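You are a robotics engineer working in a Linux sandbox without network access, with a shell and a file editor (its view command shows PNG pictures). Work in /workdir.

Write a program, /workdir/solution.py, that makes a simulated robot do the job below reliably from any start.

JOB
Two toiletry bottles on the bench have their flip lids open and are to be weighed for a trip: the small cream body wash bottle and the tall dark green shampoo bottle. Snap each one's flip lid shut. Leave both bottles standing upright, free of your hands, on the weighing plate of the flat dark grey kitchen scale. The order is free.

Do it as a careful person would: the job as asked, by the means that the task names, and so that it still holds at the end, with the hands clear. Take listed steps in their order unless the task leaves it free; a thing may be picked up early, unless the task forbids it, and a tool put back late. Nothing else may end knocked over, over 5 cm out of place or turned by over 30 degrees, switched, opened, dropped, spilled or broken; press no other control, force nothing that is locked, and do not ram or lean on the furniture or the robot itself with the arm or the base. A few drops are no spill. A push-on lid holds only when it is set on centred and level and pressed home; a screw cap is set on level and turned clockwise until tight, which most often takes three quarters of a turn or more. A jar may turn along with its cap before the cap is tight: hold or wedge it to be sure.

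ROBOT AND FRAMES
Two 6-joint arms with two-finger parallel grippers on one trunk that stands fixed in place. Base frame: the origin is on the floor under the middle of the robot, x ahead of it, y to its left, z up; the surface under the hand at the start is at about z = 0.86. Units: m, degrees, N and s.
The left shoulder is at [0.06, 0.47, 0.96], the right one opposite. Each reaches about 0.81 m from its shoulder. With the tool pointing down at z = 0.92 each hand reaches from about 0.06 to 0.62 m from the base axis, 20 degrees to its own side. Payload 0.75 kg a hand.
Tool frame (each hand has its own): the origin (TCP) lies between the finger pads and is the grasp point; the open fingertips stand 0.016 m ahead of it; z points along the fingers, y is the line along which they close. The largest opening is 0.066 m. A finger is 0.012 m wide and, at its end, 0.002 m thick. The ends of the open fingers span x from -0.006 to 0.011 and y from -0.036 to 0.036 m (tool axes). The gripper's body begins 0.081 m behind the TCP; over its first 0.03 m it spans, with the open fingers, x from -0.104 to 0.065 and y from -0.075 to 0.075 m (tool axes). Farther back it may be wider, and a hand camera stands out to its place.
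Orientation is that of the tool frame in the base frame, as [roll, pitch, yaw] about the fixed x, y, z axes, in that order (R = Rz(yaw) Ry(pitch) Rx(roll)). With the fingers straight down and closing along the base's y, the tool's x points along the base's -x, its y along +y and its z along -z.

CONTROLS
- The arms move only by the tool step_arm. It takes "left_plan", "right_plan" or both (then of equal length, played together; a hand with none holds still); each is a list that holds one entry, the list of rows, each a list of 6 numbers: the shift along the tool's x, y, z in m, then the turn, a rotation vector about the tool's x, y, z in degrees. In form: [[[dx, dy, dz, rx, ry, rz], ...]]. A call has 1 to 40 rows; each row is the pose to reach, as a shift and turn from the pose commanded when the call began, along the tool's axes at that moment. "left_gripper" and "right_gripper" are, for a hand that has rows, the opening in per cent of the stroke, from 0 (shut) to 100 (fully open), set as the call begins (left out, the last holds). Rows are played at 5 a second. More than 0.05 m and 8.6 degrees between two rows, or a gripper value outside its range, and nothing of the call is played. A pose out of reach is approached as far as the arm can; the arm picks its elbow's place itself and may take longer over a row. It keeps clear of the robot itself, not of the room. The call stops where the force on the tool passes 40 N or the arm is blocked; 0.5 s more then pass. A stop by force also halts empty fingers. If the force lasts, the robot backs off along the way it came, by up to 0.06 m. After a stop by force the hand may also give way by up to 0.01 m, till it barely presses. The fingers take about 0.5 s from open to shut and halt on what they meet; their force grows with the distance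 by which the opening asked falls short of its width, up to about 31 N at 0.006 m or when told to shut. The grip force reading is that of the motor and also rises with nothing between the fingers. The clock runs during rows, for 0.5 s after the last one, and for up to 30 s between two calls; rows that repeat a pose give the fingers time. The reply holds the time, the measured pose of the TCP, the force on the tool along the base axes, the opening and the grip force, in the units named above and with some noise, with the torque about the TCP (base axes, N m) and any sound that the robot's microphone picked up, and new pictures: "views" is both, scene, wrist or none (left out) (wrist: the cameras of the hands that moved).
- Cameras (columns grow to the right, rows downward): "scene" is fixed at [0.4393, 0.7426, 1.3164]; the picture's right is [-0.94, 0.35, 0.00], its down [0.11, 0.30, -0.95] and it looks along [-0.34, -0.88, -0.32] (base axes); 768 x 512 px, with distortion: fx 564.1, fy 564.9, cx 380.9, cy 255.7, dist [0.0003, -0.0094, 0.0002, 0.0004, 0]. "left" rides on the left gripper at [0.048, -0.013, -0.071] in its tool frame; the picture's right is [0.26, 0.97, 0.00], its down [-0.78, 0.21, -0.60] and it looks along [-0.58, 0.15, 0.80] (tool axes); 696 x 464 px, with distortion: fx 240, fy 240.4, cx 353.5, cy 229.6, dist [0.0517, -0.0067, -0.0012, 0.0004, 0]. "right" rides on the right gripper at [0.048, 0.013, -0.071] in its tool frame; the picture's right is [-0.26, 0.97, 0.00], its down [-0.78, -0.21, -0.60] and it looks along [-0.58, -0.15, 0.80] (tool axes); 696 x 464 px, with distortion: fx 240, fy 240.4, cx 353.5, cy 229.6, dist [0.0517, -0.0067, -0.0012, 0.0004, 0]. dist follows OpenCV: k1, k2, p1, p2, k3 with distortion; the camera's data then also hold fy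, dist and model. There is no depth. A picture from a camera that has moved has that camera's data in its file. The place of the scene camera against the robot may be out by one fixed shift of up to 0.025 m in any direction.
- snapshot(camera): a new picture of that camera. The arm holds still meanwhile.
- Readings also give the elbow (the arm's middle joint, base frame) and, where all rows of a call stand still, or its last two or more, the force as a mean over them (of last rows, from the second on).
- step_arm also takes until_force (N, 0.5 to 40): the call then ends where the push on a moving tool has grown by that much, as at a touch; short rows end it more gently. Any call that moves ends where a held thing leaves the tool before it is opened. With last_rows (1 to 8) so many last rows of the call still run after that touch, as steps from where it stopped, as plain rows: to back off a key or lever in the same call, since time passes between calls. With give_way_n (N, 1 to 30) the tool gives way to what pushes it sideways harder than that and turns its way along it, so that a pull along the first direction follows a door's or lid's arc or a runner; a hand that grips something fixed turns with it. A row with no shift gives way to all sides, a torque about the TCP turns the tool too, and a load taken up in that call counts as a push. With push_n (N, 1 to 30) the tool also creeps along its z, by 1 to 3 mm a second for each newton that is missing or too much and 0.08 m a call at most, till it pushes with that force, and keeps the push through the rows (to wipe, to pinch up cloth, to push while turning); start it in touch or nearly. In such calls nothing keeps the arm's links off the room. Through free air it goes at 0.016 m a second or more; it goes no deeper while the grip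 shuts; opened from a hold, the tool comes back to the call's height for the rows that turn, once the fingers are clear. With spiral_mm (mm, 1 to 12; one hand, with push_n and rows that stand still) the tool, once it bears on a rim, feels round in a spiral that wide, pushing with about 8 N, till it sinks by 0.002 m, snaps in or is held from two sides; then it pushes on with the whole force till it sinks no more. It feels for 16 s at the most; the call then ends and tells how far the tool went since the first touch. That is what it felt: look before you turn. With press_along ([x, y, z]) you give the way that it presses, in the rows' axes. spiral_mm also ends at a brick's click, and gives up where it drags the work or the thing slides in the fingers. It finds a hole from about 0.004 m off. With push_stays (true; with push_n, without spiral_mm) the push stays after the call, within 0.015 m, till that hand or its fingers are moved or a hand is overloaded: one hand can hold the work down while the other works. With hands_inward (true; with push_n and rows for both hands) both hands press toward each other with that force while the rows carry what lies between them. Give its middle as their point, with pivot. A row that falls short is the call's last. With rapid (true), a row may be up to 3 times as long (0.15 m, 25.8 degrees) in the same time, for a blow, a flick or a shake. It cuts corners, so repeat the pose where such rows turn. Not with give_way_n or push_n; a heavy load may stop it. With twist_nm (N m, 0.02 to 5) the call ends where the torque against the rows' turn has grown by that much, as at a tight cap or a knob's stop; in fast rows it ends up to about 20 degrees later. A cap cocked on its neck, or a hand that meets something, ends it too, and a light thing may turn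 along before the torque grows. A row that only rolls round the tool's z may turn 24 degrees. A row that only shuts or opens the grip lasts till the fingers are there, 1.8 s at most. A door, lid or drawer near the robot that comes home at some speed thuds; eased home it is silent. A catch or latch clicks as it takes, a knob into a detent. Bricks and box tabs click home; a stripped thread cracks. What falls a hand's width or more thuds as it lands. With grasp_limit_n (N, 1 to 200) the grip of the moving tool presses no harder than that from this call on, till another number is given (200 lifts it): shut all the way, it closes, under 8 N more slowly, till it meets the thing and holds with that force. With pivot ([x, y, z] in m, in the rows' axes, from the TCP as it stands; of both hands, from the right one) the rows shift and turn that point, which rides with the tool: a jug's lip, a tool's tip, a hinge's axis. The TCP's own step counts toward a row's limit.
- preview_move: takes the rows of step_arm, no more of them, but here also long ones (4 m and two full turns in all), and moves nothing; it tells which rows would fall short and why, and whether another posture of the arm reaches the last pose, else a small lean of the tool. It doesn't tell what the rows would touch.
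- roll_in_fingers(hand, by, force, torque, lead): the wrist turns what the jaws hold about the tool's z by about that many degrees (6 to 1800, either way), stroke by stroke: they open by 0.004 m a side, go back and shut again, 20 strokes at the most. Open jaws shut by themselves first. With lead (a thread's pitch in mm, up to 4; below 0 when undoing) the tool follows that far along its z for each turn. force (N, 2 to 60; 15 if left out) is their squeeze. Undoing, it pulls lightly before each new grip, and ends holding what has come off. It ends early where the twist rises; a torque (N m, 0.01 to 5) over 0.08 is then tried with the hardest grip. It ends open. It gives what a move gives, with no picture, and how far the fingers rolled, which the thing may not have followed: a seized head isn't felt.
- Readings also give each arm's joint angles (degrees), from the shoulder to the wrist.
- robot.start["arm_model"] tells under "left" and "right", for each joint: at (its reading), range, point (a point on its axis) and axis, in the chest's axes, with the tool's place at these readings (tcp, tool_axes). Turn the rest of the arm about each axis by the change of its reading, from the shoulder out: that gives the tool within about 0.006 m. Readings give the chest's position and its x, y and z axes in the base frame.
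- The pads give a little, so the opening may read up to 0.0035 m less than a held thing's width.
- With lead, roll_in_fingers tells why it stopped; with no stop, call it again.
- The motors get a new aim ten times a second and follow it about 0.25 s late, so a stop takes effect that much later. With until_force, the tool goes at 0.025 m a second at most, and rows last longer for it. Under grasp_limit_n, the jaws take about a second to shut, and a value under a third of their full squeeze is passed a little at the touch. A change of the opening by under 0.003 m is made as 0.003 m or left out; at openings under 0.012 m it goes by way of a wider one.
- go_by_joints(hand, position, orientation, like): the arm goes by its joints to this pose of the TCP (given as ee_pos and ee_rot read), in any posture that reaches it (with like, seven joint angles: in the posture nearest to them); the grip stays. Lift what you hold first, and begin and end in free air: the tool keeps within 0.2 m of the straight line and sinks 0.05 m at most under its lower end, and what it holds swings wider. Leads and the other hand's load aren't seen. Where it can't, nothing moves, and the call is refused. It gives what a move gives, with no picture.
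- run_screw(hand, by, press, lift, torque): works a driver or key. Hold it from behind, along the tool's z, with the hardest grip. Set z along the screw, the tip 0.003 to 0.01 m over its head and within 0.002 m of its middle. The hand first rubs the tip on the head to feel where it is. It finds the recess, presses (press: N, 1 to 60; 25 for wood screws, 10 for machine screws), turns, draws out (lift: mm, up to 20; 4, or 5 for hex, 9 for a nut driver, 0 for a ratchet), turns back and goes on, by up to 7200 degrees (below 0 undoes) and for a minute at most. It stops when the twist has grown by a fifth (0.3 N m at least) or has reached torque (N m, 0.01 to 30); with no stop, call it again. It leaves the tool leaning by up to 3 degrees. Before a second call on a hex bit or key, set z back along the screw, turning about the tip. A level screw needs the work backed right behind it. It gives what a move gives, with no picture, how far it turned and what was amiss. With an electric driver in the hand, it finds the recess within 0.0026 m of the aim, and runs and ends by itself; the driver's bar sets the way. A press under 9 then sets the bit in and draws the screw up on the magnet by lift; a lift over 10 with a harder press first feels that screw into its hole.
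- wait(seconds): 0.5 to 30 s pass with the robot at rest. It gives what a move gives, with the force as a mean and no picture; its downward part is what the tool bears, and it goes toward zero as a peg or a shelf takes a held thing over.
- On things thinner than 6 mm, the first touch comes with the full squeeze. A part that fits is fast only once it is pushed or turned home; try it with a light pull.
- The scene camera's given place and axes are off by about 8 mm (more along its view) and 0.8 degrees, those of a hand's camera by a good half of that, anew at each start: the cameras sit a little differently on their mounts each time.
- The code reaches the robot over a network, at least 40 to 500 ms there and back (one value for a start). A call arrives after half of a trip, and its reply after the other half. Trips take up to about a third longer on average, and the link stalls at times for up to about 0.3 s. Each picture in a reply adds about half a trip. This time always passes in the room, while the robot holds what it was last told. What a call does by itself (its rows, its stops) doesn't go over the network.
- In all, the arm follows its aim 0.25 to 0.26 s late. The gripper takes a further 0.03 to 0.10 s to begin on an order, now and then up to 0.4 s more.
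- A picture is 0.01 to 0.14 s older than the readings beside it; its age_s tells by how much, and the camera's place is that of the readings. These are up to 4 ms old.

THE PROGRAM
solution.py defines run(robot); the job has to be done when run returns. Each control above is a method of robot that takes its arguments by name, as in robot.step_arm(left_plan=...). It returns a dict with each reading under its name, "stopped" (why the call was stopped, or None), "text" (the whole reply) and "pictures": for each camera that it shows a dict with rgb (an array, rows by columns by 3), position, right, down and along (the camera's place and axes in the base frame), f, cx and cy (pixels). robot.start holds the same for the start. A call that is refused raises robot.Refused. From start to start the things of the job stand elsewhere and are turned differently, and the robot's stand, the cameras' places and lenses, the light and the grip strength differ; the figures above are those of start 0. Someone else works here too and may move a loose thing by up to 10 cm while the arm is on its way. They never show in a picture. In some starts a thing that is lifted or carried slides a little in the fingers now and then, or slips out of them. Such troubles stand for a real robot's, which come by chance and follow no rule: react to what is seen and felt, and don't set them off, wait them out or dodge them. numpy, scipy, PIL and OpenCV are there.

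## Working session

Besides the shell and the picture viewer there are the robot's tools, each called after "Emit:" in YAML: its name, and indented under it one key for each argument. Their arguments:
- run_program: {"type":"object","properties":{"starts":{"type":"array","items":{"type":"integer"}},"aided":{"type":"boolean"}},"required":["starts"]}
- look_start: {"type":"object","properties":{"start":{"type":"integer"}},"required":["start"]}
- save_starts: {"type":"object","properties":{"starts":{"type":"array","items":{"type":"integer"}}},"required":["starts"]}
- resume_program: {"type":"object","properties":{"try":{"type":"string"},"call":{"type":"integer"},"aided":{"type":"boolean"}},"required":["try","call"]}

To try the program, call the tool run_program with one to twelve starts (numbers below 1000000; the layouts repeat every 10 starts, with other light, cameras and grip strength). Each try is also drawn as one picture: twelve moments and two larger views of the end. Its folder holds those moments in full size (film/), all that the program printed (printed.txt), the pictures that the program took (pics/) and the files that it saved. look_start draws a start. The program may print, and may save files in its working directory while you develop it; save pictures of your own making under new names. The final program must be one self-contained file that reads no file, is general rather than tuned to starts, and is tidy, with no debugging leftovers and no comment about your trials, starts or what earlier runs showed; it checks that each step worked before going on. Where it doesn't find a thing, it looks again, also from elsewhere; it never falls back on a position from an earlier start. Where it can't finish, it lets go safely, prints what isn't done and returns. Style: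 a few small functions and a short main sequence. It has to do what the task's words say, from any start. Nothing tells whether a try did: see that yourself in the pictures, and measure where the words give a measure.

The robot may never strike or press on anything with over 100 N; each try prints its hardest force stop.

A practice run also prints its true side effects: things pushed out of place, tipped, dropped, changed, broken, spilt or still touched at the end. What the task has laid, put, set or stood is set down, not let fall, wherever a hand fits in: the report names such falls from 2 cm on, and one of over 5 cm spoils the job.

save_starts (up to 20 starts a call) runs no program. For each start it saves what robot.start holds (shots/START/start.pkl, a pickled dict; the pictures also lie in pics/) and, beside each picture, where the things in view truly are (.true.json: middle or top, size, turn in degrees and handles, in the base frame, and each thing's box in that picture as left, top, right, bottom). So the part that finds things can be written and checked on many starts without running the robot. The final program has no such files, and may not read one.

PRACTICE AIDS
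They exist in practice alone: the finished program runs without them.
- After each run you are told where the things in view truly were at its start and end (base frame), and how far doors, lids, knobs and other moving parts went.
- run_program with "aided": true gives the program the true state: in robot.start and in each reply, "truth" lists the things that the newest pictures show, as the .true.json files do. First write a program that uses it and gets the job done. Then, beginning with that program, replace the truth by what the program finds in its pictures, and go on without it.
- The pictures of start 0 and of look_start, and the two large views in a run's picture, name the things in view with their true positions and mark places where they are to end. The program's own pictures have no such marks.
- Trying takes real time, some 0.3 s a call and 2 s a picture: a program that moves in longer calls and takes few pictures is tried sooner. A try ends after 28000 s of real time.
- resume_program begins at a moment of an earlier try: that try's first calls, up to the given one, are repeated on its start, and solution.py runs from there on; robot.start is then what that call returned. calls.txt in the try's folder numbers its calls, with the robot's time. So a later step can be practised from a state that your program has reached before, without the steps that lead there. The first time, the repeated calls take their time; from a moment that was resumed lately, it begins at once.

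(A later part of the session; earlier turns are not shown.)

View /workdir/dev/w.png

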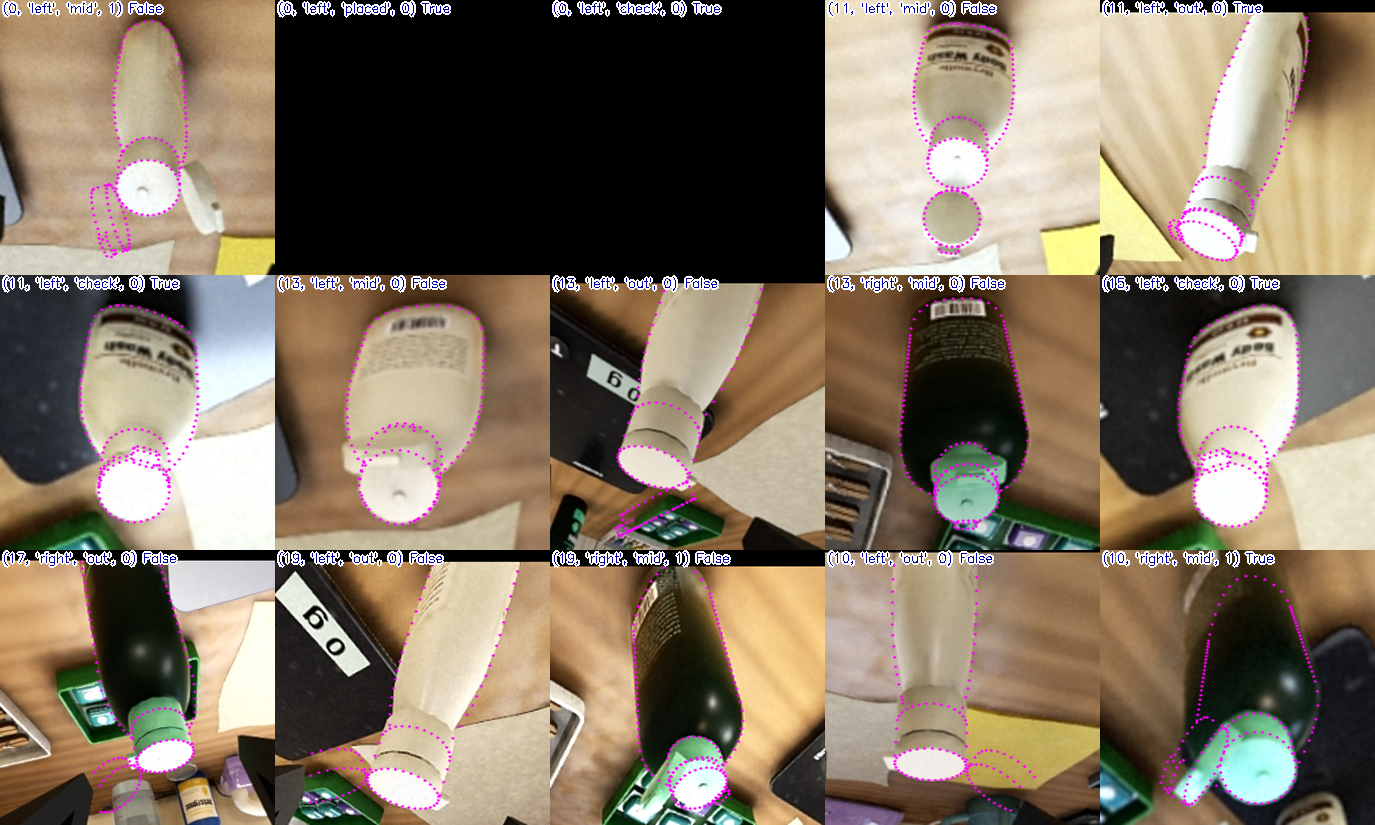

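```bash
cd /workdir/dev; ls; cat p_head.py p_shape.py
```

```text
a.txt
an4.py
b.txt
base.py
cut.sh
ds.py
e1.py
e2.py
e3.py
e4.py
e5.py
f1.py
fits.pkl
kin.py
lib.py
o0.pkl
o1.pkl
p_arm.py
p_head.py
p_see.py
p_shape.py
p_thing.py
plt.py
sc0.png
sc1.png
sc2.png
summ.py
t1.py
t10.py
t11.py
t12.py
t13.py
t14.py
t14b.py
t2.py
t3.py
t4.py
t5.py
t6.py
t7.py
t8.py
t9.py
t_edge.py
vis.py
w.png
z.png
from itertools import product
from types import SimpleNamespace

import cv2
import numpy as np
from scipy.spatial.transform import Rotation

UP = np.array([0.0, 0.0, 1.0])
BENCH_Z = 0.86
STROKE = 0.066


def unit(v):
    return v / np.linalg.norm(v, axis=-1, keepdims=True)


def level(v):
    return np.asarray(v) * [1, 1, 0]


def turn(rotvec):
    return cv2.Rodrigues(np.array(rotvec, float))[0]


def heading(angle):
    return np.stack([np.cos(angle), np.sin(angle), 0 * angle], -1)
# Shapes. A thing is a list of convex parts; its pose is x, y, z, two tilts, yaw and lid angle.
# A bottle's origin is the top of its collar, with x toward the hinge. The scale's origin is
# the middle of its top, with x toward the display.

HINGE = np.array([0.0155, 0.0, 0.001])


def mesh(grid, weight=1.0, crease=0.0, solid=False, hinged=False):
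    """The edges and faces of a part, from a stack of rings of points in mm."""
    grid = grid / 1000
    around, rise = np.roll(grid, -1, 1) - grid, np.diff(grid, axis=0)
    sides, end = unit(np.cross(around[1:] + around[:-1], rise)), np.tile(UP, (1, grid.shape[1], 1))
    faces = np.concatenate([-end, sides, end])
    flat = lambda *arrays: np.concatenate([a.reshape(-1, 3) for a in arrays])
    one, other, planes = flat(faces[:-1], sides), flat(faces[1:], np.roll(sides, 1, 1)), flat(faces[1:], -UP)
    return SimpleNamespace(
        points=flat(grid + around / 2, grid[:-1] + rise / 2), steps=flat(around, rise), one=one, other=other,
        crease=crease * ((one * other).sum(1) < 0.6), weight=weight, solid=solid, hinged=hinged,
        planes=planes, offsets=(planes * flat(grid, grid[0, 0])).sum(1))


def loft(profile, power=2, count=32, centre=(0, 0, 0), **traits):
    """A part with superelliptic sections, from rows of height, half depth and half width in mm."""
    height, depth, width = np.array(profile, float).T
    levels = np.unique(np.concatenate([np.linspace(a, b, int((b - a) / 7) + 2) for a, b in zip(height, height[1:])]))
    rim = np.exp(1j * np.linspace(0, 2 * np.pi, 721))
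    rim /= (abs(rim.real) ** power + abs(rim.imag) ** power) ** (1 / power)
    length = np.r_[0, np.cumsum(np.hypot(np.diff(rim.real) * depth.max(), np.diff(rim.imag) * width.max()))]
    rim = np.interp(np.arange(count) / count * length[-1], length, rim)
    x, y = np.outer(np.interp(levels, height, depth), rim.real), np.outer(np.interp(levels, height, width), rim.imag)
    return mesh(np.stack(np.broadcast_arrays(x, y, levels[:, None]), -1) + centre, **traits)


def bottle_parts(height, profile):
    cap = dict(weight=1.5, crease=0.6, solid=True)
    return [loft(profile, 2.6, centre=(0, 0, -height)),
            loft([(-18.6, 15.2, 15.2), (0, 15.2, 15.2)], **cap),
            loft([(0.5, 15.2, 15.2), (7.5, 15.2, 15.2)], hinged=True, **cap),
            loft([(4.3, 3, 5.5), (7.6, 3, 5.5)], 8, 12, (-16.2, 0, 0), hinged=True, **cap)]


def wedge(side, left, right, front, flare):
    """An open finger's end, or the hole in its inner face, in the tool frame."""
    inner = 33.9 - 0.07 * front
    tip = [(x, inner, front) for x in np.linspace(left, right, 4)] + [(x, inner + 0.3, front) for x in (right, left)]
    taper = [(x, 0.07, -1) for x in np.linspace(-0.31, 0.225, 4)] + [(x, flare, -1) for x in (0.225, -0.31)]
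    grid = tip + np.linspace(front + 20, 0, 13)[:, None, None] * taper
    return mesh((grid * [1, side, 1])[:, ::side], crease=0.3)


FINGERS = [wedge(side, *shape) for shape in ((-2.6, 7.6, 17, 0.36), (1.7, 1.9, -1.6, 0.07)) for side in (1, -1)]
SCALE = [loft([(-3, 109.3, 84), (0, 110, 85)], 13, 96),
         loft([(0, 12.6, 30.9), (0.1, 12.6, 30.9)], 20, 28, (86.6, 0, 0), weight=1.5),
         loft([(0, 8.5, 8.5), (2, 8.5, 8.5)], 2, 16, (86, 55, 0), weight=0.7)]
BODY_WASH = bottle_parts(127, [(0, 15, 26), (8, 18.2, 29.7), (55, 18.5, 30), (70, 18, 28.8), (85, 16.2, 26),
                               (97, 13.3, 21.5), (108, 11, 15)])
SHAMPOO = bottle_parts(197, [(0, 21, 30), (8, 25, 34), (155, 25.2, 33.7), (165, 23, 30.7), (173, 18.5, 24.5),
                             (178, 13.5, 17)])


def frames(pose):
    """Rotation and origin of the fixed parts and of the hinged ones."""
    rot, lid = turn([pose[3], pose[4], 0]) @ turn(UP * pose[5]), turn([0, pose[6], 0])
    return (rot, pose[:3]), (rot @ lid, pose[:3] + rot @ (HINGE - lid @ HINGE))


def outline(parts, pose, eye):
    """Middles, extents, weights and part numbers of the edges that can be seen from the eye."""
    placed, pieces = frames(pose), []
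    for number, part in enumerate(parts):
        rot, origin = placed[part.hinged]
        ray = (eye - origin) @ rot - part.points
        one, other = (part.one * ray).sum(1) > 0, (part.other * ray).sum(1) > 0
        weight = np.where(one != other, 1, part.crease * one) * part.weight
        i = np.flatnonzero(weight)
        pieces.append((part.points[i] @ rot.T + origin, part.steps[i] @ rot.T, weight[i], np.full(len(i), number)))
    points, steps, weights, numbers = (np.concatenate(column) for column in zip(*pieces))
    seen = np.ones(len(points), bool)
    for number, part in enumerate(parts):
        if part.solid:
            rot, origin = placed[part.hinged]
            normals = rot @ part.planes.T
            slope = (eye - points) @ normals + 1e-12
            cut = (part.offsets - 2e-4 - (points - origin) @ normals) / slope
            seen &= (numbers == number) | (np.where(slope < 0, cut, 0).max(1) > np.where(slope > 0, cut, 1).min(1))
    return points[seen], steps[seen], weights[seen], numbers[seen]
```

```bash
cd /workdir/dev; cat p_see.py p_thing.py
```

```text
# Seeing. Outlines are fitted to a picture's edges; pixels are complex numbers, column + i row.

PAD = 120


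def edge_field(rgb):
    """Edge strength against the local contrast, as a vector at twice the edge's angle."""
    mix = np.float32([[1, 1, 1], [2.25, 0, -2.25], [-1.125, 2.25, -1.125]]) / 3
    image = cv2.GaussianBlur(np.float32(rgb) @ mix.T, (0, 0), 0.7)
    slope = (cv2.Scharr(image, -1, 1, 0) + 1j * cv2.Scharr(image, -1, 0, 1)) / 32
    doubled, energy = -(slope**2).sum(-1), (abs(slope) ** 2).sum(-1)
    field = cv2.GaussianBlur(np.dstack([doubled.real, doubled.imag]), (0, 0), 0.6)
    return field / (0.7 * np.linalg.norm(field, axis=2) + cv2.GaussianBlur(energy, (0, 0), 3) + 4)[..., None]


def sample(image, pixels):
    return cv2.remap(image, np.float32(pixels.real), np.float32(pixels.imag), cv2.INTER_LINEAR)


class View:
    """A hand camera's picture, with the camera's place and the pixels that the fingers leave free."""

    def __init__(self, picture, eye, axes, free):
        self.picture, self.eye, self.axes, self.free = picture, eye, axes, free
        self.field = edge_field(picture["rgb"])
        angles = np.arange(8) * np.pi / 4
        votes = np.maximum(self.field @ np.float32([np.cos(angles), np.sin(angles)]), 0) ** 2
        votes = cv2.GaussianBlur(cv2.dilate(votes, np.ones((3, 3))), (0, 0), 1.2)
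        self.votes = np.pad((votes - cv2.blur(votes, (21, 21))) * free[..., None], [(PAD, PAD), (PAD, PAD), (0, 0)])

    def halved(self):
        """The same view at half the size, where outlines are drawn in from farther off."""
        small = dict(self.picture, rgb=cv2.pyrDown(self.picture["rgb"]))
        small.update({key: small[key] / 2 for key in ("f", "fy", "cx", "cy")})
        return View(small, self.eye, self.axes, self.free[::2, ::2].copy())

    def project(self, points):
        lens, local = self.picture, (points - self.eye) @ self.axes
        z = (local[..., 0] + 1j * local[..., 1]) / np.maximum(local[..., 2], 1e-3)
        (k1, k2, p1, p2), r2 = lens["dist"][:4], np.minimum(abs(z) ** 2, 4)
        z = z * (1 + k1 * r2 + k2 * r2**2) + 2 * r2 * (p2 + 1j * p1) + z * z * (p2 - 1j * p1)
        return lens["f"] * z.real + lens["cx"] + 1j * (lens["fy"] * z.imag + lens["cy"])

    def ray(self, pixels):
        lens = self.picture
        bent = (pixels.real - lens["cx"]) / lens["f"] + 1j * (pixels.imag - lens["cy"]) / lens["fy"]
        z = bent
        for _ in range(4):
            z = bent / (1 + lens["dist"][0] * abs(z) ** 2 + lens["dist"][1] * abs(z) ** 4)
        return unit(np.stack([z.real, z.imag, np.ones_like(z.real)], -1) @ self.axes.T)

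    def trace(self, parts, pose):
        """The outline in the picture."""
        points, steps, weights, numbers = outline(parts, pose, self.eye)
        pixels, runs = self.project(points), self.project(points + steps / 2) - self.project(points - steps / 2)
        lengths = weights * np.minimum(abs(runs), 12)
        return SimpleNamespace(points=points, numbers=numbers, pixels=pixels, along=runs / (abs(runs) + 1e-9),
                               lengths=lengths, weights=lengths * sample(self.free, pixels[:, None])[:, 0])

    def across(self, line, offsets):
        """How well the picture's edges agree with the outline, at offsets across it."""
        along = line.along[:, None]
        field = sample(self.field, line.pixels[:, None] + 1j * along * offsets)
        return field[..., 0] * (along**2).real + field[..., 1] * (along**2).imag

    def slide(self, parts, pose, reach):
        """The vote for the best shift of the outline by up to reach pixels, and the pose so shifted."""
        line, (rows, columns) = self.trace(parts, pose), self.votes.shape[:2]
        u, v = np.int32(line.pixels.real + PAD + 0.5), np.int32(line.pixels.imag + PAD + 0.5)
        inside = (u >= reach) & (u < columns - reach) & (v >= reach) & (v < rows - reach)
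        cells = (v * columns + u) * 8 + np.int32(np.round(np.angle(line.along) * 8 / np.pi)) % 8
        du, dv = (g.ravel() for g in np.mgrid[-reach:reach + 1:2, -reach:reach + 1:2])
        votes = line.lengths[inside] @ self.votes.take(cells[inside, None] + (dv * columns + du) * 8)
        best = votes.argmax()
        ray = self.ray(self.project(pose[:3]) + du[best] + 1j * dv[best])
        return votes[best] / line.lengths.sum(), np.r_[self.eye + ray * np.linalg.norm(pose[:3] - self.eye), pose[3:]]

    def refine(self, parts, pose, prior, spread):
        """Draws the outline onto the nearest edges, with the pose tied to the prior by its spread."""
        for reach in (5, 4, 3, 3, 2, 2, 1.5, 1.2, 1.2):
            line, offsets = self.trace(parts, pose), np.arange(-2 * reach - 1, 2 * reach + 1.1, 0.5)
            odds = np.maximum(self.across(line, offsets), 0) ** 4 * np.exp(-0.5 * (offsets / reach) ** 2)
            total = odds.sum(1) + 1e-9
            shift = odds @ offsets / total
            blur = odds @ offsets**2 / total - shift**2
            trust = line.weights / 8 * total / (total + 0.06) / (blur + 0.5) / (1 + (shift / reach) ** 2)
            rot, lever = frames(pose)[0][0], line.points - pose[:3]
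            hinged = np.array([part.hinged for part in parts])[line.numbers, None]
            moves = [axis + 0 * lever for axis in np.eye(3)]
            moves += [np.cross(axis, lever) for axis in (*np.eye(3)[:2], rot[:, 2])]
            moves += [np.cross(rot[:, 1], lever - rot @ HINGE) * hinged]
            slopes = ((self.project(line.points + 1e-5 * np.array(moves)) - line.pixels) / (1e-5j * line.along)).real
            pose = pose + np.linalg.solve(slopes * trust @ slopes.T + np.diag(spread**-2),
                                          slopes * trust @ shift + (prior - pose) / spread**2)
        return self.judge(parts, pose, np.sum(((pose - prior) / spread) ** 2))

    def judge(self, parts, pose, stretch):
        """A fit: the edge contrast on each part, on the two main ones (match) and summed (merit)."""
        line = self.trace(parts, pose)
        edges = self.across(line, np.array([0, -0.7, 0.7, -5, -3.5, 3.5, 5]))
        contrast = edges[:, :3].max(1) - 0.7 * np.maximum(edges[:, 3:].mean(1), 0)
        groups = line.numbers * 4 + np.int32(np.round(np.angle(line.along) * 4 / np.pi)) % 4
        sums, lengths = (np.bincount(groups, w, 4 * len(parts)) for w in (line.weights * contrast, line.weights))
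        logs, counts = np.log(np.maximum(sums / (lengths + 1), 0.05)), lengths / (lengths + 15)
        mean = lambda some: np.exp((logs[some] @ counts[some] - 1) / (counts[some].sum() + 0.33))
        return SimpleNamespace(pose=pose, match=np.sqrt(mean(slice(4)) * mean(slice(4, 8))), whole=mean(slice(None)), lid=mean(slice(8, 12)),
                               shown=line.weights.sum() / line.lengths.sum(),
                               merit=line.weights @ (contrast - 0.25) - stretch)


def find_mount(picture, eye, axes):
    """The camera's true place and axes on its hand, from the open fingers, and the pixels they leave free."""
    free = np.ones(picture["rgb"].shape[:2], np.uint8)
    view, rest, spread = View(picture, eye, axes, free), np.zeros(7), np.array([0.005] * 3 + [0.008] * 4)
    shifts = product([-0.008, -0.003, 0.003, 0.008], [-0.008, -0.003, 0.003, 0.008], np.arange(-3, 4) * 0.004)
    guesses = sorted((view.slide(FINGERS, np.r_[shift, rest[3:]], 8) for shift in shifts), key=lambda g: -g[0])
    fits = [view.refine(FINGERS, pose, rest, spread) for _, pose in guesses[:20]]
    rot, origin = frames(max(fits, key=lambda fit: fit.whole).pose)[0]
    view.eye, view.axes = (eye - origin) @ rot, rot.T @ axes
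    for part in FINGERS[:2]:
        tip = part.points[part.points[:, 2].argmax()]
        pixels = view.project(np.r_[part.points, tip + 1.7 * (part.points - tip)])
        cv2.fillConvexPoly(free, cv2.convexHull(np.int32(np.c_[pixels.real, pixels.imag])), 0)
    return view.eye, view.axes, cv2.erode(free, np.ones((7, 7)))
class Thing:
    """Something to be found: its shape, a colour test for probe points on it, and where it was last seen."""

    def __init__(self, name, parts, height, probes, tint):
        self.name, self.parts, self.height, self.probes, self.tint = name, parts, height, np.array(probes), tint
        self.floor, self.pose = BENCH_Z, None

    def refine(self, view, pose):
        prior = np.r_[pose[:2], self.floor + self.height, 0, 0, pose[5:]]
        return view.refine(self.parts, pose, prior, np.array([0.05, 0.05, 0.02, 0.06, 0.06, 0.3, 0.3]))

    def tinted(self, view, pose):
        rot, origin = frames(pose)[0]
        pixels = view.project(self.probes @ rot.T + origin)[:, None]
        return self.tint(*np.median(sample(view.picture["rgb"], pixels)[:, 0], 0))

    def search(self, view, centre, radius):
        """Fits from a scan of the whole picture, for the thing standing within radius of the centre."""
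        fits, hinged = [], self.parts[-1].hinged
        for stage in ([view.halved(), view] if hinged else [view.halved()]):
            rows, columns = np.nonzero(stage.free[12::24, 12::24])
            rays = stage.ray(12 + 12j + 24 * (columns + 1j * rows))
            spots = stage.eye + rays * (self.floor + self.height - stage.eye[2]) / np.minimum(rays[:, 2:], -1e-3)
            spots = spots[np.linalg.norm(level(spots - centre), axis=1) < radius]
            yaws = np.radians(np.arange(0, 360, 30 if hinged else 10))
            guesses = [stage.slide(self.parts, np.r_[spot, 0, 0, yaw, OPEN], 14) for spot, yaw in product(spots, yaws)]
            guesses = [pose for _, pose in sorted(guesses, key=lambda g: -g[0])[:200] if self.tinted(stage, pose)]
            fits += [self.refine(view, self.refine(stage, pose).pose) for pose in guesses[:20]]
        return [fit for fit in fits if self.tinted(view, fit.pose)]

    def track(self, view):
        """Fits close to where the thing was last seen."""
        poses = [np.r_[view.eye + (self.pose[:3] - view.eye) * far, 0, 0, self.pose[5:]] for far in (0.92, 1, 1.08)]
        return [self.refine(view, self.refine(stage, stage.slide(self.parts, pose, 24)[1]).pose)
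                for stage, pose in product((view.halved(), view), poses)]

    def read_lid(self, view, fit):
        """The best fit at the same place, over all yaws and lid angles."""
        yaws, lids = fit.pose[5] + np.radians(np.arange(0, 360, 15)), np.radians([0, 20, 45, 70, 90, 110, 140])
        guesses = [view.slide(self.parts, np.r_[fit.pose[:5], yaw, lid], 2)[1] for yaw, lid in product(yaws, lids)]
        guesses.sort(key=lambda pose: -view.judge(self.parts, pose, 0).merit)
        return [fit] + [self.refine(view, pose) for pose in guesses[:16]]


OPEN = np.radians(110)


def things():
    return (Thing("body wash", BODY_WASH, 0.127, list(product((-0.007, 0.007), (-0.007, 0.007), [0])),
                  lambda r, g, b: r > 100 and b > 0.68 * r and g < r + 15),
            Thing("shampoo", SHAMPOO, 0.197, [(0, 0, z) for z in np.linspace(-0.1, -0.04, 5)],
                  lambda r, g, b: r < 80),
            Thing("scale", SCALE, 0.018, list(product((-0.07, 0, 0.05), (-0.05, 0, 0.05), [0])),
                  lambda r, g, b: r < b + 30))
```

```bash
cd /workdir/dev; cat p_arm.py e5.py
```

```text
def tool_axes(azimuth, pitch, roll=0.0):
    """Tool frames whose fingers point along azimuth, pitch below level (radians)."""
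    angles = np.stack(np.broadcast_arrays(azimuth, np.pi / 2 + pitch, roll), -1)
    return Rotation.from_euler("ZYZ", angles).as_matrix()


class Arm:
    """One arm, moved to absolute poses with the joints' dead band fed forward."""

    def __init__(self, robot, side):
        self.robot, self.side, self.reading = robot, side, robot.start
        model = robot.start["arm_model"][side]
        points = np.array(model["point"])
        self.shoulder = points[1] + robot.start["chest position"]
        self.upper = np.linalg.norm(points[3] - points[1])
        self.fore = np.linalg.norm(points[5] - points[3])
        self.hand = np.linalg.norm(model["tcp"] - points[5])
        self.slack = np.zeros(3)

    @property
    def pos(self):
        return np.array(self.reading[self.side + "_ee_pos"])

    @property
    def axes(self):
        return Rotation.from_euler("xyz", self.reading[self.side + "_ee_rot"], degrees=True).as_matrix()

    @property
    def width(self):
        return self.reading[self.side + "_width"]

    def azimuth(self, point):
        return np.arctan2(*(point - self.shoulder)[1::-1])

    def posture(self, pos, axes):
        """Base, shoulder and elbow angles for tool poses, and the wrist's offset from the shoulder."""
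        wrist = pos - self.hand * axes[..., 2] - self.shoulder
        span = np.linalg.norm(wrist, axis=-1)
        corner = lambda a, b: np.arccos(np.clip((span**2 + a * a - b * b) / (2 * span * a), -1, 1))
        rise, drop = corner(self.upper, self.fore), corner(self.fore, self.upper)
        base = np.arctan2(wrist[..., 1], wrist[..., 0])
        return np.stack([base, -np.arcsin(wrist[..., 2] / span) - rise, rise + drop], -1), wrist

    def strain(self, pos, axes):
        """Zero for easy poses, growing toward the edge of reach and the wrist's limits."""
        q, wrist = self.posture(pos, axes)
        span, reach = np.linalg.norm(wrist, axis=-1), np.linalg.norm(wrist[..., :2], axis=-1)
        slope = (q[..., 1] + q[..., 2])[..., None]
        forearm = heading(q[..., 0]) * np.cos(slope) - UP * np.sin(slope)
        below = -heading(q[..., 0]) * np.sin(slope) - UP * np.cos(slope)
        bend = np.degrees(np.arctan2((axes[..., 2] * below).sum(-1), (axes[..., 2] * forearm).sum(-1)))
        excess = [(span - (self.upper + self.fore - 0.04)) / 0.015, (0.17 - reach) / 0.03,
                  (25 - bend) / 10, (bend - 108) / 6]
        return sum(np.maximum(e, 0) ** 2 for e in excess)

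    def lead(self, pos, axes, slack):
        """The command under which friction and sag leave the tool at this pose."""
        q, wrist = self.posture(pos, axes)
        far = np.hypot(*wrist[:2]) - 0.35
        lag = np.radians(slack * [0.13, 0.9 + 2.0 * far, 0.42] + [0, -0.7 - 3.3 * far, 0])
        across = np.cross(UP, heading(q[0]))
        elbow = self.shoulder + self.upper * turn(across * q[1]) @ heading(q[0])
        for point, axis, angle in ((elbow, across, lag[2]), (self.shoulder, across, lag[1]),
                                   (self.shoulder, UP, lag[0])):
            rot = turn(axis * angle)
            pos, axes = point + rot @ (pos - point), rot @ axes
        return pos, axes

    def play(self, poses, opening=None, **options):
        """Runs through tool poses, one a row, in a single call."""
        start_pos, start_axes = self.lead(self.pos, self.axes, self.slack)
        rows, last = [], self.posture(self.pos, self.axes)[0]
        for pos, axes in poses:
            q = self.posture(pos, axes)[0]
            self.slack, last = np.clip(self.slack + np.degrees(q - last) / 0.1, -1, 1), q
            pos, axes = self.lead(pos, axes, self.slack)
            spin = Rotation.from_matrix(start_axes.T @ axes).as_rotvec(degrees=True)
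            rows.append(np.r_[start_axes.T @ (pos - start_pos), spin].tolist())
        options[self.side + "_plan"] = [rows]
        if opening is not None:
            options[self.side + "_gripper"] = float(np.clip(100 * opening / STROKE, 0, 100))
        self.reading = self.robot.step_arm(**options)
        return self.reading

    def move(self, pos, axes=None, speed=0.12, **options):
        """Goes to a pose in a straight line, easing in and out; False if the move was stopped."""
        start_pos, start_axes = self.pos, self.axes
        spin = np.zeros(3) if axes is None else Rotation.from_matrix(axes @ start_axes.T).as_rotvec()
        seconds = max(np.linalg.norm(pos - start_pos) / speed, np.linalg.norm(spin) / 0.6)
        shares = (1 - np.cos(np.linspace(0, np.pi, int(8 * seconds) + 3)[1:])) / 2
        poses = [(start_pos + s * (pos - start_pos), turn(s * spin) @ start_axes) for s in shares]
        for first in range(0, len(poses), 40):
            if self.play(poses[first:first + 40], **options)["stopped"]:
                return False
        return True

    def settle(self, pos, axes, tolerance=0.002, **options):
        """Moves to a pose and corrects what is left."""
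        for _ in range(3):
            if not self.move(pos, axes, **options):
                return False
            if np.linalg.norm(self.pos - pos) < tolerance:
                break
        return True

    def grip(self, opening, rows=4, **options):
        """Sets the fingers while the arm holds still."""
        options[self.side + "_plan"] = [[[0.0] * 6] * rows]
        options[self.side + "_gripper"] = float(np.clip(100 * opening / STROKE, 0, 100))
        self.reading = self.robot.step_arm(**options)
        return self.reading

import pickle
LOG=[]
import sys
_f=open('log.txt','w')
_p=print
def print(*a): _p(*a,file=_f,flush=True)
def truth(r,name):
    for t in r['truth']:
        if t['name']==name: return t
class Job:
    def __init__(s,robot): s.robot=robot; s.T={t['name']:t for t in robot.start['truth']}; s.shot('start',None,robot.start)
    def shot(s,tag,arm,r=None,cam=None):
        if r is None: r=s.robot.snapshot(camera=cam or arm.side)
        s.T.update({t['name']:t for t in r['truth']})
        LOG.append(dict(tag=tag,side=arm and arm.side,pictures=r['pictures'],truth=dict(s.T),pos=arm and arm.pos,axes=arm and arm.axes,width=arm and arm.width))
    def say(s,tag,arm,name,want=None):
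        r=arm.reading; s.T.update({t['name']:t for t in r['truth']}); b=s.T[name]; l=s.T[name+' flip lid']
        extra=[x for x in r['text'].split('\n') if not x.startswith(('left','right','chest','clock','stops so'))]
        print(tag,'t',r['clock'],'err',None if want is None else np.round((arm.pos-want)*1000,1),'z',arm.pos[2],'F',r[arm.side+'_ft_force'],'w',arm.width,'|',b['centre'],'tilt',b['tilt'],'yaw',b['yaw'],'lid',l['now'],extra or '')
    def cap(s,name):
        t=s.T[name]; cap=np.array(t['centre']); cap[2]=t['foot_top_z'][1]
        return cap,heading(np.radians(t['yaw']+90))
def grid(*ranges):
    return [np.radians(g.ravel()) for g in np.meshgrid(*ranges)]
def view_pose(arm,target,distance,offset):
    pitch,=grid(np.arange(30,76,2.5)); axes=tool_axes(arm.azimuth(target)+np.radians(offset),pitch)
    ray=axes@unit(np.array([-0.33,0.1 if arm.side=='left' else -0.1,0.94]))
    pos=target-distance*ray-axes@np.array([0.048,-0.013 if arm.side=='left' else 0.013,-0.071])
    i=np.argmin(arm.strain(pos,axes)-pitch*3); return pos[i],axes[i]
def pinch_pose(arm,cap,b):
    off,pitch,roll=grid(np.arange(-80,81,5),np.arange(30,91,5),np.arange(-90,91,5))
    axes=tool_axes(arm.azimuth(cap)+off,pitch,roll)
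    m=axes[...,1]*np.sign(axes[...,1]@b)[:,None]
    lean=np.degrees(np.arcsin(m[:,2])); skew=np.degrees(np.arccos(np.clip(unit(level(m))@b,-1,1)))
    back=0.024*(m@b)+0.015*m[:,2]+0.003*np.abs(m@(0.94*b+0.34*UP))+0.0165*np.sqrt(1-(m@(0.94*b+0.34*UP))**2)
    pos=cap+m*(back+0.008-0.033)[:,None]-0.002*axes[...,2]
    cost=((lean-8)/6)**2+(skew/20)**2+(np.degrees(off)/45)**2+((np.degrees(pitch)-55)/20)**2+(np.degrees(roll)/60)**2+arm.strain(pos,axes)+arm.strain(pos-0.06*axes[...,2],axes)
    i=np.argmin(cost); print('pinch off,pitch,roll',np.degrees([off[i],pitch[i],roll[i]]).round(),'lean',lean[i].round(),'skew',skew[i].round(),'back',back[i].round(4),'cost',cost[i].round(1))
    return pos[i],axes[i],m[i]
def run(robot):
  try:
    J=Job(robot); L,R=Arm(robot,'left'),Arm(robot,'right')
    for pitch in (75,58):
        for arm,sg in ((L,1),(R,-1)):
            arm.move(np.array([0.27,0.27*sg,1.28]),tool_axes(np.radians(-15*sg),np.radians(pitch))); J.shot('lookout',arm)
    pan=np.array(J.T['kitchen scale pan']['top'])
    for arm,name,sg in ((L,'body wash bottle',1),(R,'shampoo bottle',-1)):
        home=arm.pos,arm.axes
        cap,b=J.cap(name)
        for dist,off in ((0.24,-15),(0.2,20)):
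            p,A=view_pose(arm,cap,dist,off); arm.move(p,A); J.shot('mid',arm); J.say('mid',arm,name,p); cap,b=J.cap(name)
        p,A,m=pinch_pose(arm,cap,b); z=A[:,2]
        arm.move(p-0.07*z+0.02*UP,A); J.shot('pre',arm); J.say('pre',arm,name,p-0.07*z+0.02*UP)
        if np.linalg.norm(J.cap(name)[0]-cap)>0.003:
            print('MOVED'); cap,b=J.cap(name); p,A,m=pinch_pose(arm,cap,b); z=A[:,2]; arm.move(p-0.07*z+0.02*UP,A)
        arm.move(p-0.05*z,A); J.shot('pre2',arm); J.say('pre2',arm,name,p-0.05*z)
        arm.settle(p,A,speed=0.04); J.shot('in',arm); J.say('in',arm,name,p)
        p2=p-m*((p-cap)@m-0.002)
        for k,w in enumerate((0.056,0.046,0.038,0.033)):
            q=p+(p2-p)*min(1,(k+1)/3); arm.move(q,A,opening=w); J.say('pinch',arm,name,q)
        J.shot('pinched',arm)
        arm.grip(0.066); arm.move(p2-0.05*z,A,speed=0.05); J.shot('out',arm); J.say('out',arm,name,p2-0.05*z)
        cap,b=J.cap(name); tcp=lambda x,h: cap+b*x+UP*h-z*TIP
        arm.move(tcp(0.042,0.05),A,opening=0); arm.settle(tcp(0.04,0.026),A,speed=0.04); J.say('behind',arm,name,tcp(0.04,0.026))
        for x,h in ((0.02,0.026),(0.006,0.024),(-0.003,0.017)):
            arm.move(tcp(x,h),A,speed=0.03); J.say('sweep',arm,name,tcp(x,h))
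        for k in range(5):
            if J.T[name+' flip lid']['now']<1: break
            q=tcp(-0.004,0); q[2]=arm.pos[2]-0.004; arm.move(q,A,speed=0.02); J.say('press',arm,name,tcp(-0.004,0.006))
            if 'click' in arm.reading['text'] or arm.reading['stopped']: break
        J.shot('pressed',arm)
        arm.move(arm.pos+0.045*UP,A,speed=0.04); J.say('up',arm,name); cap,b=J.cap(name)
        for off in (0,25*sg):
            p,A=view_pose(arm,pan+0.03*heading(arm.azimuth(pan)),0.36,off); arm.move(arm.pos+0.05*UP); arm.move(p,A); J.shot('scale',arm)
        pan=np.array(J.T['kitchen scale pan']['top'])
        for attempt in range(3):
            cap,b=J.cap(name)
            if J.T[name]['tilt']>10: print('TIPPED'); return
            spot=pan+sg*np.array([0.028,0.03,0]); spot[2]+=cap[2]-BENCH_Z
            pitch,=grid(np.arange(20,56,2.5)); A1=tool_axes(arm.azimuth(cap),pitch); A2=tool_axes(arm.azimuth(spot),pitch)
            i=np.argmin(arm.strain(cap,A1)+arm.strain(spot+0.01*UP,A2)+((np.degrees(pitch)-45)/15)**2); A1,A2=A1[i],A2[i]; print('carry pitch',np.degrees(pitch[i]))
            g=cap-0.007*UP-0.003*A1[:,2]
            arm.move(g-0.06*A1[:,2]+0.04*UP,A1,opening=0.066); arm.move(g-0.05*A1[:,2]+0.01*UP,A1); J.shot('pregrasp',arm); J.say('pregrasp',arm,name)
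            arm.settle(g,A1,speed=0.04); arm.grip(0); J.say('grasp',arm,name,g)
            ok=arm.move(g+0.033*UP,A1,speed=0.04); J.shot('lifted',arm); J.say('lift',arm,name,g+0.033*UP)
            g2=spot-0.007*UP-0.003*A2[:,2]
            if ok: ok=arm.move(g2+0.015*UP,A2,speed=0.06); J.say('carry',arm,name,g2+0.015*UP); J.shot('carried',arm); J.shot('carried',None,cam='scene')
            if ok and arm.width>0.01: break
            arm.grip(0.066); arm.move(arm.pos+0.06*UP); J.shot('lost',arm); J.shot('lost',None,cam='scene'); J.say('lost',arm,name)
        for h in (0.01,0.005,0,-0.003):
            arm.move(g2+h*UP,A2,speed=0.02); J.say('lower',arm,name,g2+h*UP)
        arm.grip(0.066); J.say('open',arm,name)
        arm.move(g2-0.06*A2[:,2]+0.02*UP,A2,speed=0.05); J.shot('placed',arm); J.say('back',arm,name)
        p,A=view_pose(arm,spot,0.26,0); arm.move(p,A); J.shot('check',arm)
        arm.move(*home); J.shot('home',arm)
    J.shot('end',None,cam='scene')
  finally:
    pickle.dump(LOG,open('log.pkl','wb'))
```

```bash
cd /workdir/dev; cat lib.py ds.py t14.py t14b.py t10.py
```

```text
import pickle,sys,time
for _n in ('p_head','p_shape','p_see','p_thing'): exec(open(f'/workdir/dev/{_n}.py').read())
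from ds import *; from plt import grid as mosaic
PARTS={'body wash bottle':BODY_WASH,'shampoo bottle':SHAMPOO,'kitchen scale':SCALE}
def true_pose(T,name):
    t=T[name]
    if name=='kitchen scale': return np.array([*t['centre'][:2],.878,0,0,np.radians(t['yaw']-90),0])
    return np.array([*t['centre'][:2],t['foot_top_z'][1],0,0,np.radians(t['yaw']+90),np.radians(T[name+' flip lid']['now'])])
def paint(im,view,parts,pose,zoom,o,col=(255,0,255)):
    l=view.trace(parts,pose)
    for p,w in zip(l.pixels,l.weights):
        if w>0: cv2.circle(im,(int(((p.real-o[0]+.5)*zoom-.5)*16),int(((p.imag-o[1]+.5)*zoom-.5)*16)),12,col,-1,cv2.LINE_AA,4)
def show(view,parts,pose,size=340,pad=12,text=''):
    l=view.trace(parts,pose); uv=l.pixels[l.weights>0] if (l.weights>0).any() else l.pixels
    w=int(min(max(np.ptp(uv.real),np.ptp(uv.imag))+2*pad,600)); o=(int((uv.real.min()+uv.real.max()-w)/2),int((uv.imag.min()+uv.imag.max()-w)/2))
    im=cv2.warpAffine(view.picture['rgb'][...,::-1].copy(),np.float32([[1,0,-o[0]],[0,1,-o[1]]]),(w,w)); im=cv2.resize(im,(size,size),interpolation=cv2.INTER_CUBIC)
    paint(im,view,parts,pose,size/w,o); cv2.putText(im,text,(2,12),0,.42,(255,255,255),3); cv2.putText(im,text,(2,12),0,.42,(160,0,0))
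    return im
def cam(c): return np.array(c['position']),np.array([c['right'],c['down'],c['along']]).T
class Set:
    def __init__(s,start):
        s.L=load(start); st=pickle.load(open(f'/workdir/shots/{start}/start.pkl','rb')); s.m={}
        for side in ('left','right'):
            A=Rotation.from_euler('xyz',st[side+'_ee_rot'],degrees=True).as_matrix(); e,R=cam(st['pictures'][side]); e0=(e-st[side+'_ee_pos'])@A; R0=A.T@R
            c=list(pics(s.L,'lookout',side))[0][2]; s.m[side]=(e0,R0,*find_mount(c,e0,R0))
    def view(s,c,side):
        e0,R0,e1,R1,free=s.m[side]; e,R=cam(c); A=R@np.linalg.inv(R0); pos=e-A@e0
        v=View(c,pos+A@e1,A@R1,free); v.pos,v.tool=pos,A; return v
import pickle, numpy as np, cv2
RUNS={0:'006_start0',**{s:f'007_start{s}' for s in range(10,20)}}
def load(s): return pickle.load(open(f'/workdir/runs/{RUNS.get(s,s)}/log.pkl','rb'))
def pics(L,tag,side=None):
    for e in L:
        if e['tag']==tag and (side is None or e['side']==side):
            for cam,c in e['pictures'].items(): yield e,cam,c
from lib import *
TH=dict(zip(PARTS,things())); rng=np.random.default_rng(1); wrap=lambda a,p=360:(np.degrees(a)+p/2)%p-p/2; out=[]
for s in list(RUNS)[int(sys.argv[1])::2]:
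  S=Set(s)
  for side,name in (('left','body wash bottle'),('right','shampoo bottle')):
    for tag in ('mid','pre','pre2','in','out','pregrasp','placed','check'):
      for j,(e,_,c) in enumerate(pics(S.L,tag,side)):
        v=S.view(c,side); th=TH[name]; p0=true_pose(e['truth'],name); th.floor=p0[2]-th.height; th.pose=p0+np.r_[rng.normal(0,.005,3),0,0,rng.normal(0,.15),0]
        if tag=='mid': th.pose[5]=rng.uniform(0,6.3); th.pose[:2]+=rng.normal(0,.01,2)
        if tag=='out': th.pose[6]=1.92
        t=time.time(); f=max(th.track(v),key=lambda f:f.match); F=th.read_lid(v,f); g=max(F,key=lambda f:f.merit)
        ok=lambda f: abs(wrap((f.pose-p0)[5],360 if p0[6]>.2 else 180))<22 and abs(wrap((f.pose-p0)[6]))<15
        a=max([f.merit for f in F if ok(f)],default=-99); b=max([f.merit for f in F if not ok(f)],default=-99)
        out.append((s,side,tag,j,f.match,g.match,g.lid,a,b,ok(g),np.degrees(p0[6]),wrap((g.pose-p0)[5]),wrap((g.pose-p0)[6]),np.linalg.norm((g.pose-p0)[:3]),g.pose,time.time()-t))
pickle.dump(out,open(f'o{sys.argv[1]}.pkl','wb'))
from lib import *
O=sum((pickle.load(open(f'o{i}.pkl','rb')) for i in (0,1)),[]); P=lambda x:np.percentile(x,[0,10,50]).round(2)
for side in ('left','right'):
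  for tag in ('mid','pre','pre2','in','out','pregrasp','placed','check'):
    o=[x for x in O if x[1]==side and x[2]==tag]; print(side,tag,len(o),'ok',sum(x[9] for x in o),'track',P([x[4] for x in o]),'final',P([x[5] for x in o]),'lid',P([x[6] for x in o]),'margin',P([x[7]-x[8] for x in o]).round(),'dlid',np.abs([x[12] for x in o]).max().round(1))
print(np.mean([x[-1] for x in O])); ims=[]
for x in O:
  if not x[9] or x[5]<.33 or x[7]-x[8]<4:
    print(x[:4],np.round(x[4:14],2)); S=Set(x[0]); e,_,c=list(pics(S.L,x[2],x[1]))[x[3]]; ims.append(show(S.view(c,x[1]),BODY_WASH if x[1]=='left' else SHAMPOO,x[14],275,text=f'{x[:4]} {x[9]}'))
cv2.imwrite('w.png',mosaic(ims[:15],5))
from lib import *
F=[o for o in pickle.load(open('fits.pkl','rb')) if o['match']>.45]
U,FO,H=0.3058,0.2632,0.1998
import pickle
st=pickle.load(open('/workdir/shots/0/start.pkl','rb')); P=np.array(st['arm_model']['left']['point']); U=np.linalg.norm(P[3]-P[1]); FO=np.linalg.norm(P[5]-P[3]); H=np.linalg.norm(st['arm_model']['left']['tcp']-P[5]); print(U,FO,H)
def joints(side,pos,A):
    sh=np.array([.06,.47 if side=='left' else -.47,.96]); W=pos-H*A[:,2]; w=W-sh; sp=np.linalg.norm(w); base=np.arctan2(w[1],w[0]); ac=np.cross(UP,heading(base))
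    rise=np.arccos(np.clip((sp*sp+U*U-FO*FO)/(2*sp*U),-1,1)); el=sh+U*turn(ac*(-np.arcsin(w[2]/sp)-rise))@heading(base); f=unit(W-el)
    return [(sh,UP),(sh,ac),(el,ac),(W,f),(W,unit(np.cross(f,A[:,2]))),(W,A[:,2])],W,el,sh
def rows(o,mode):
    J,W,el,sh=joints(o['side'],o['pos'],o['tool']); p=o['true'][:3]
    if mode=='tool': J=[(W,o['tool'][:,i]) for i in range(3)]
    cols=[np.r_[np.cross(a,p-q),a] for q,a in J]
    if mode=='grav':
        for i in (1,2,4):
            q,a=J[i]; com=W+.08*o['tool'][:,2]; cols.append(cols[i]*(np.cross(com-q,-UP)@a)/ (.4,.3,.06)[(1,2,4).index(i)])
    if mode!='joint': cols+= [np.r_[e*.2,0,0,0] for e in np.eye(3)]
    return -np.array(cols).T
for mode in ('joint','tool','grav'):
  R=[];X=[]
  for s in RUNS:
    for side in ('left','right'):
      O=[o for o in F if o['s']==s and o['side']==side]; w=np.array([1/.002]*3+[1/.015]*2+[1/.04])
      A=np.concatenate([rows(o,mode)*w[:,None] for o in O]); b=np.concatenate([(o['pose']-o['true'])[:6]*w for o in O]); k=np.ones(len(b))
      for it in range(5):
        x=np.linalg.solve(A.T*k@A+np.eye(A.shape[1])/.05**2,A.T*k@b); r=b-A@x; k=1/(1+(r/2)**2)
      r=r.reshape(-1,6)/w; R+=[(o['tag'],o['name'],q) for o,q in zip(O,r)]; X.append(x)
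      if mode!='tool': print(mode,s,side,len(O),np.degrees(x).round(1),(np.median(abs(r),0)*1.5*([1000]*3+[57.3]*3)).round(1))
  for tag in ('lookout','mid','pre','pre2','in','out','scale','pregrasp','placed','check'):
    r=np.array([q for t,n,q in R if t==tag]); print(mode,tag,len(r),(np.median(r,0)*([1000]*3+[57.3]*3)).round(1),(np.median(abs(r),0)*1.5*([1000]*3+[57.3]*3)).round(1))
```

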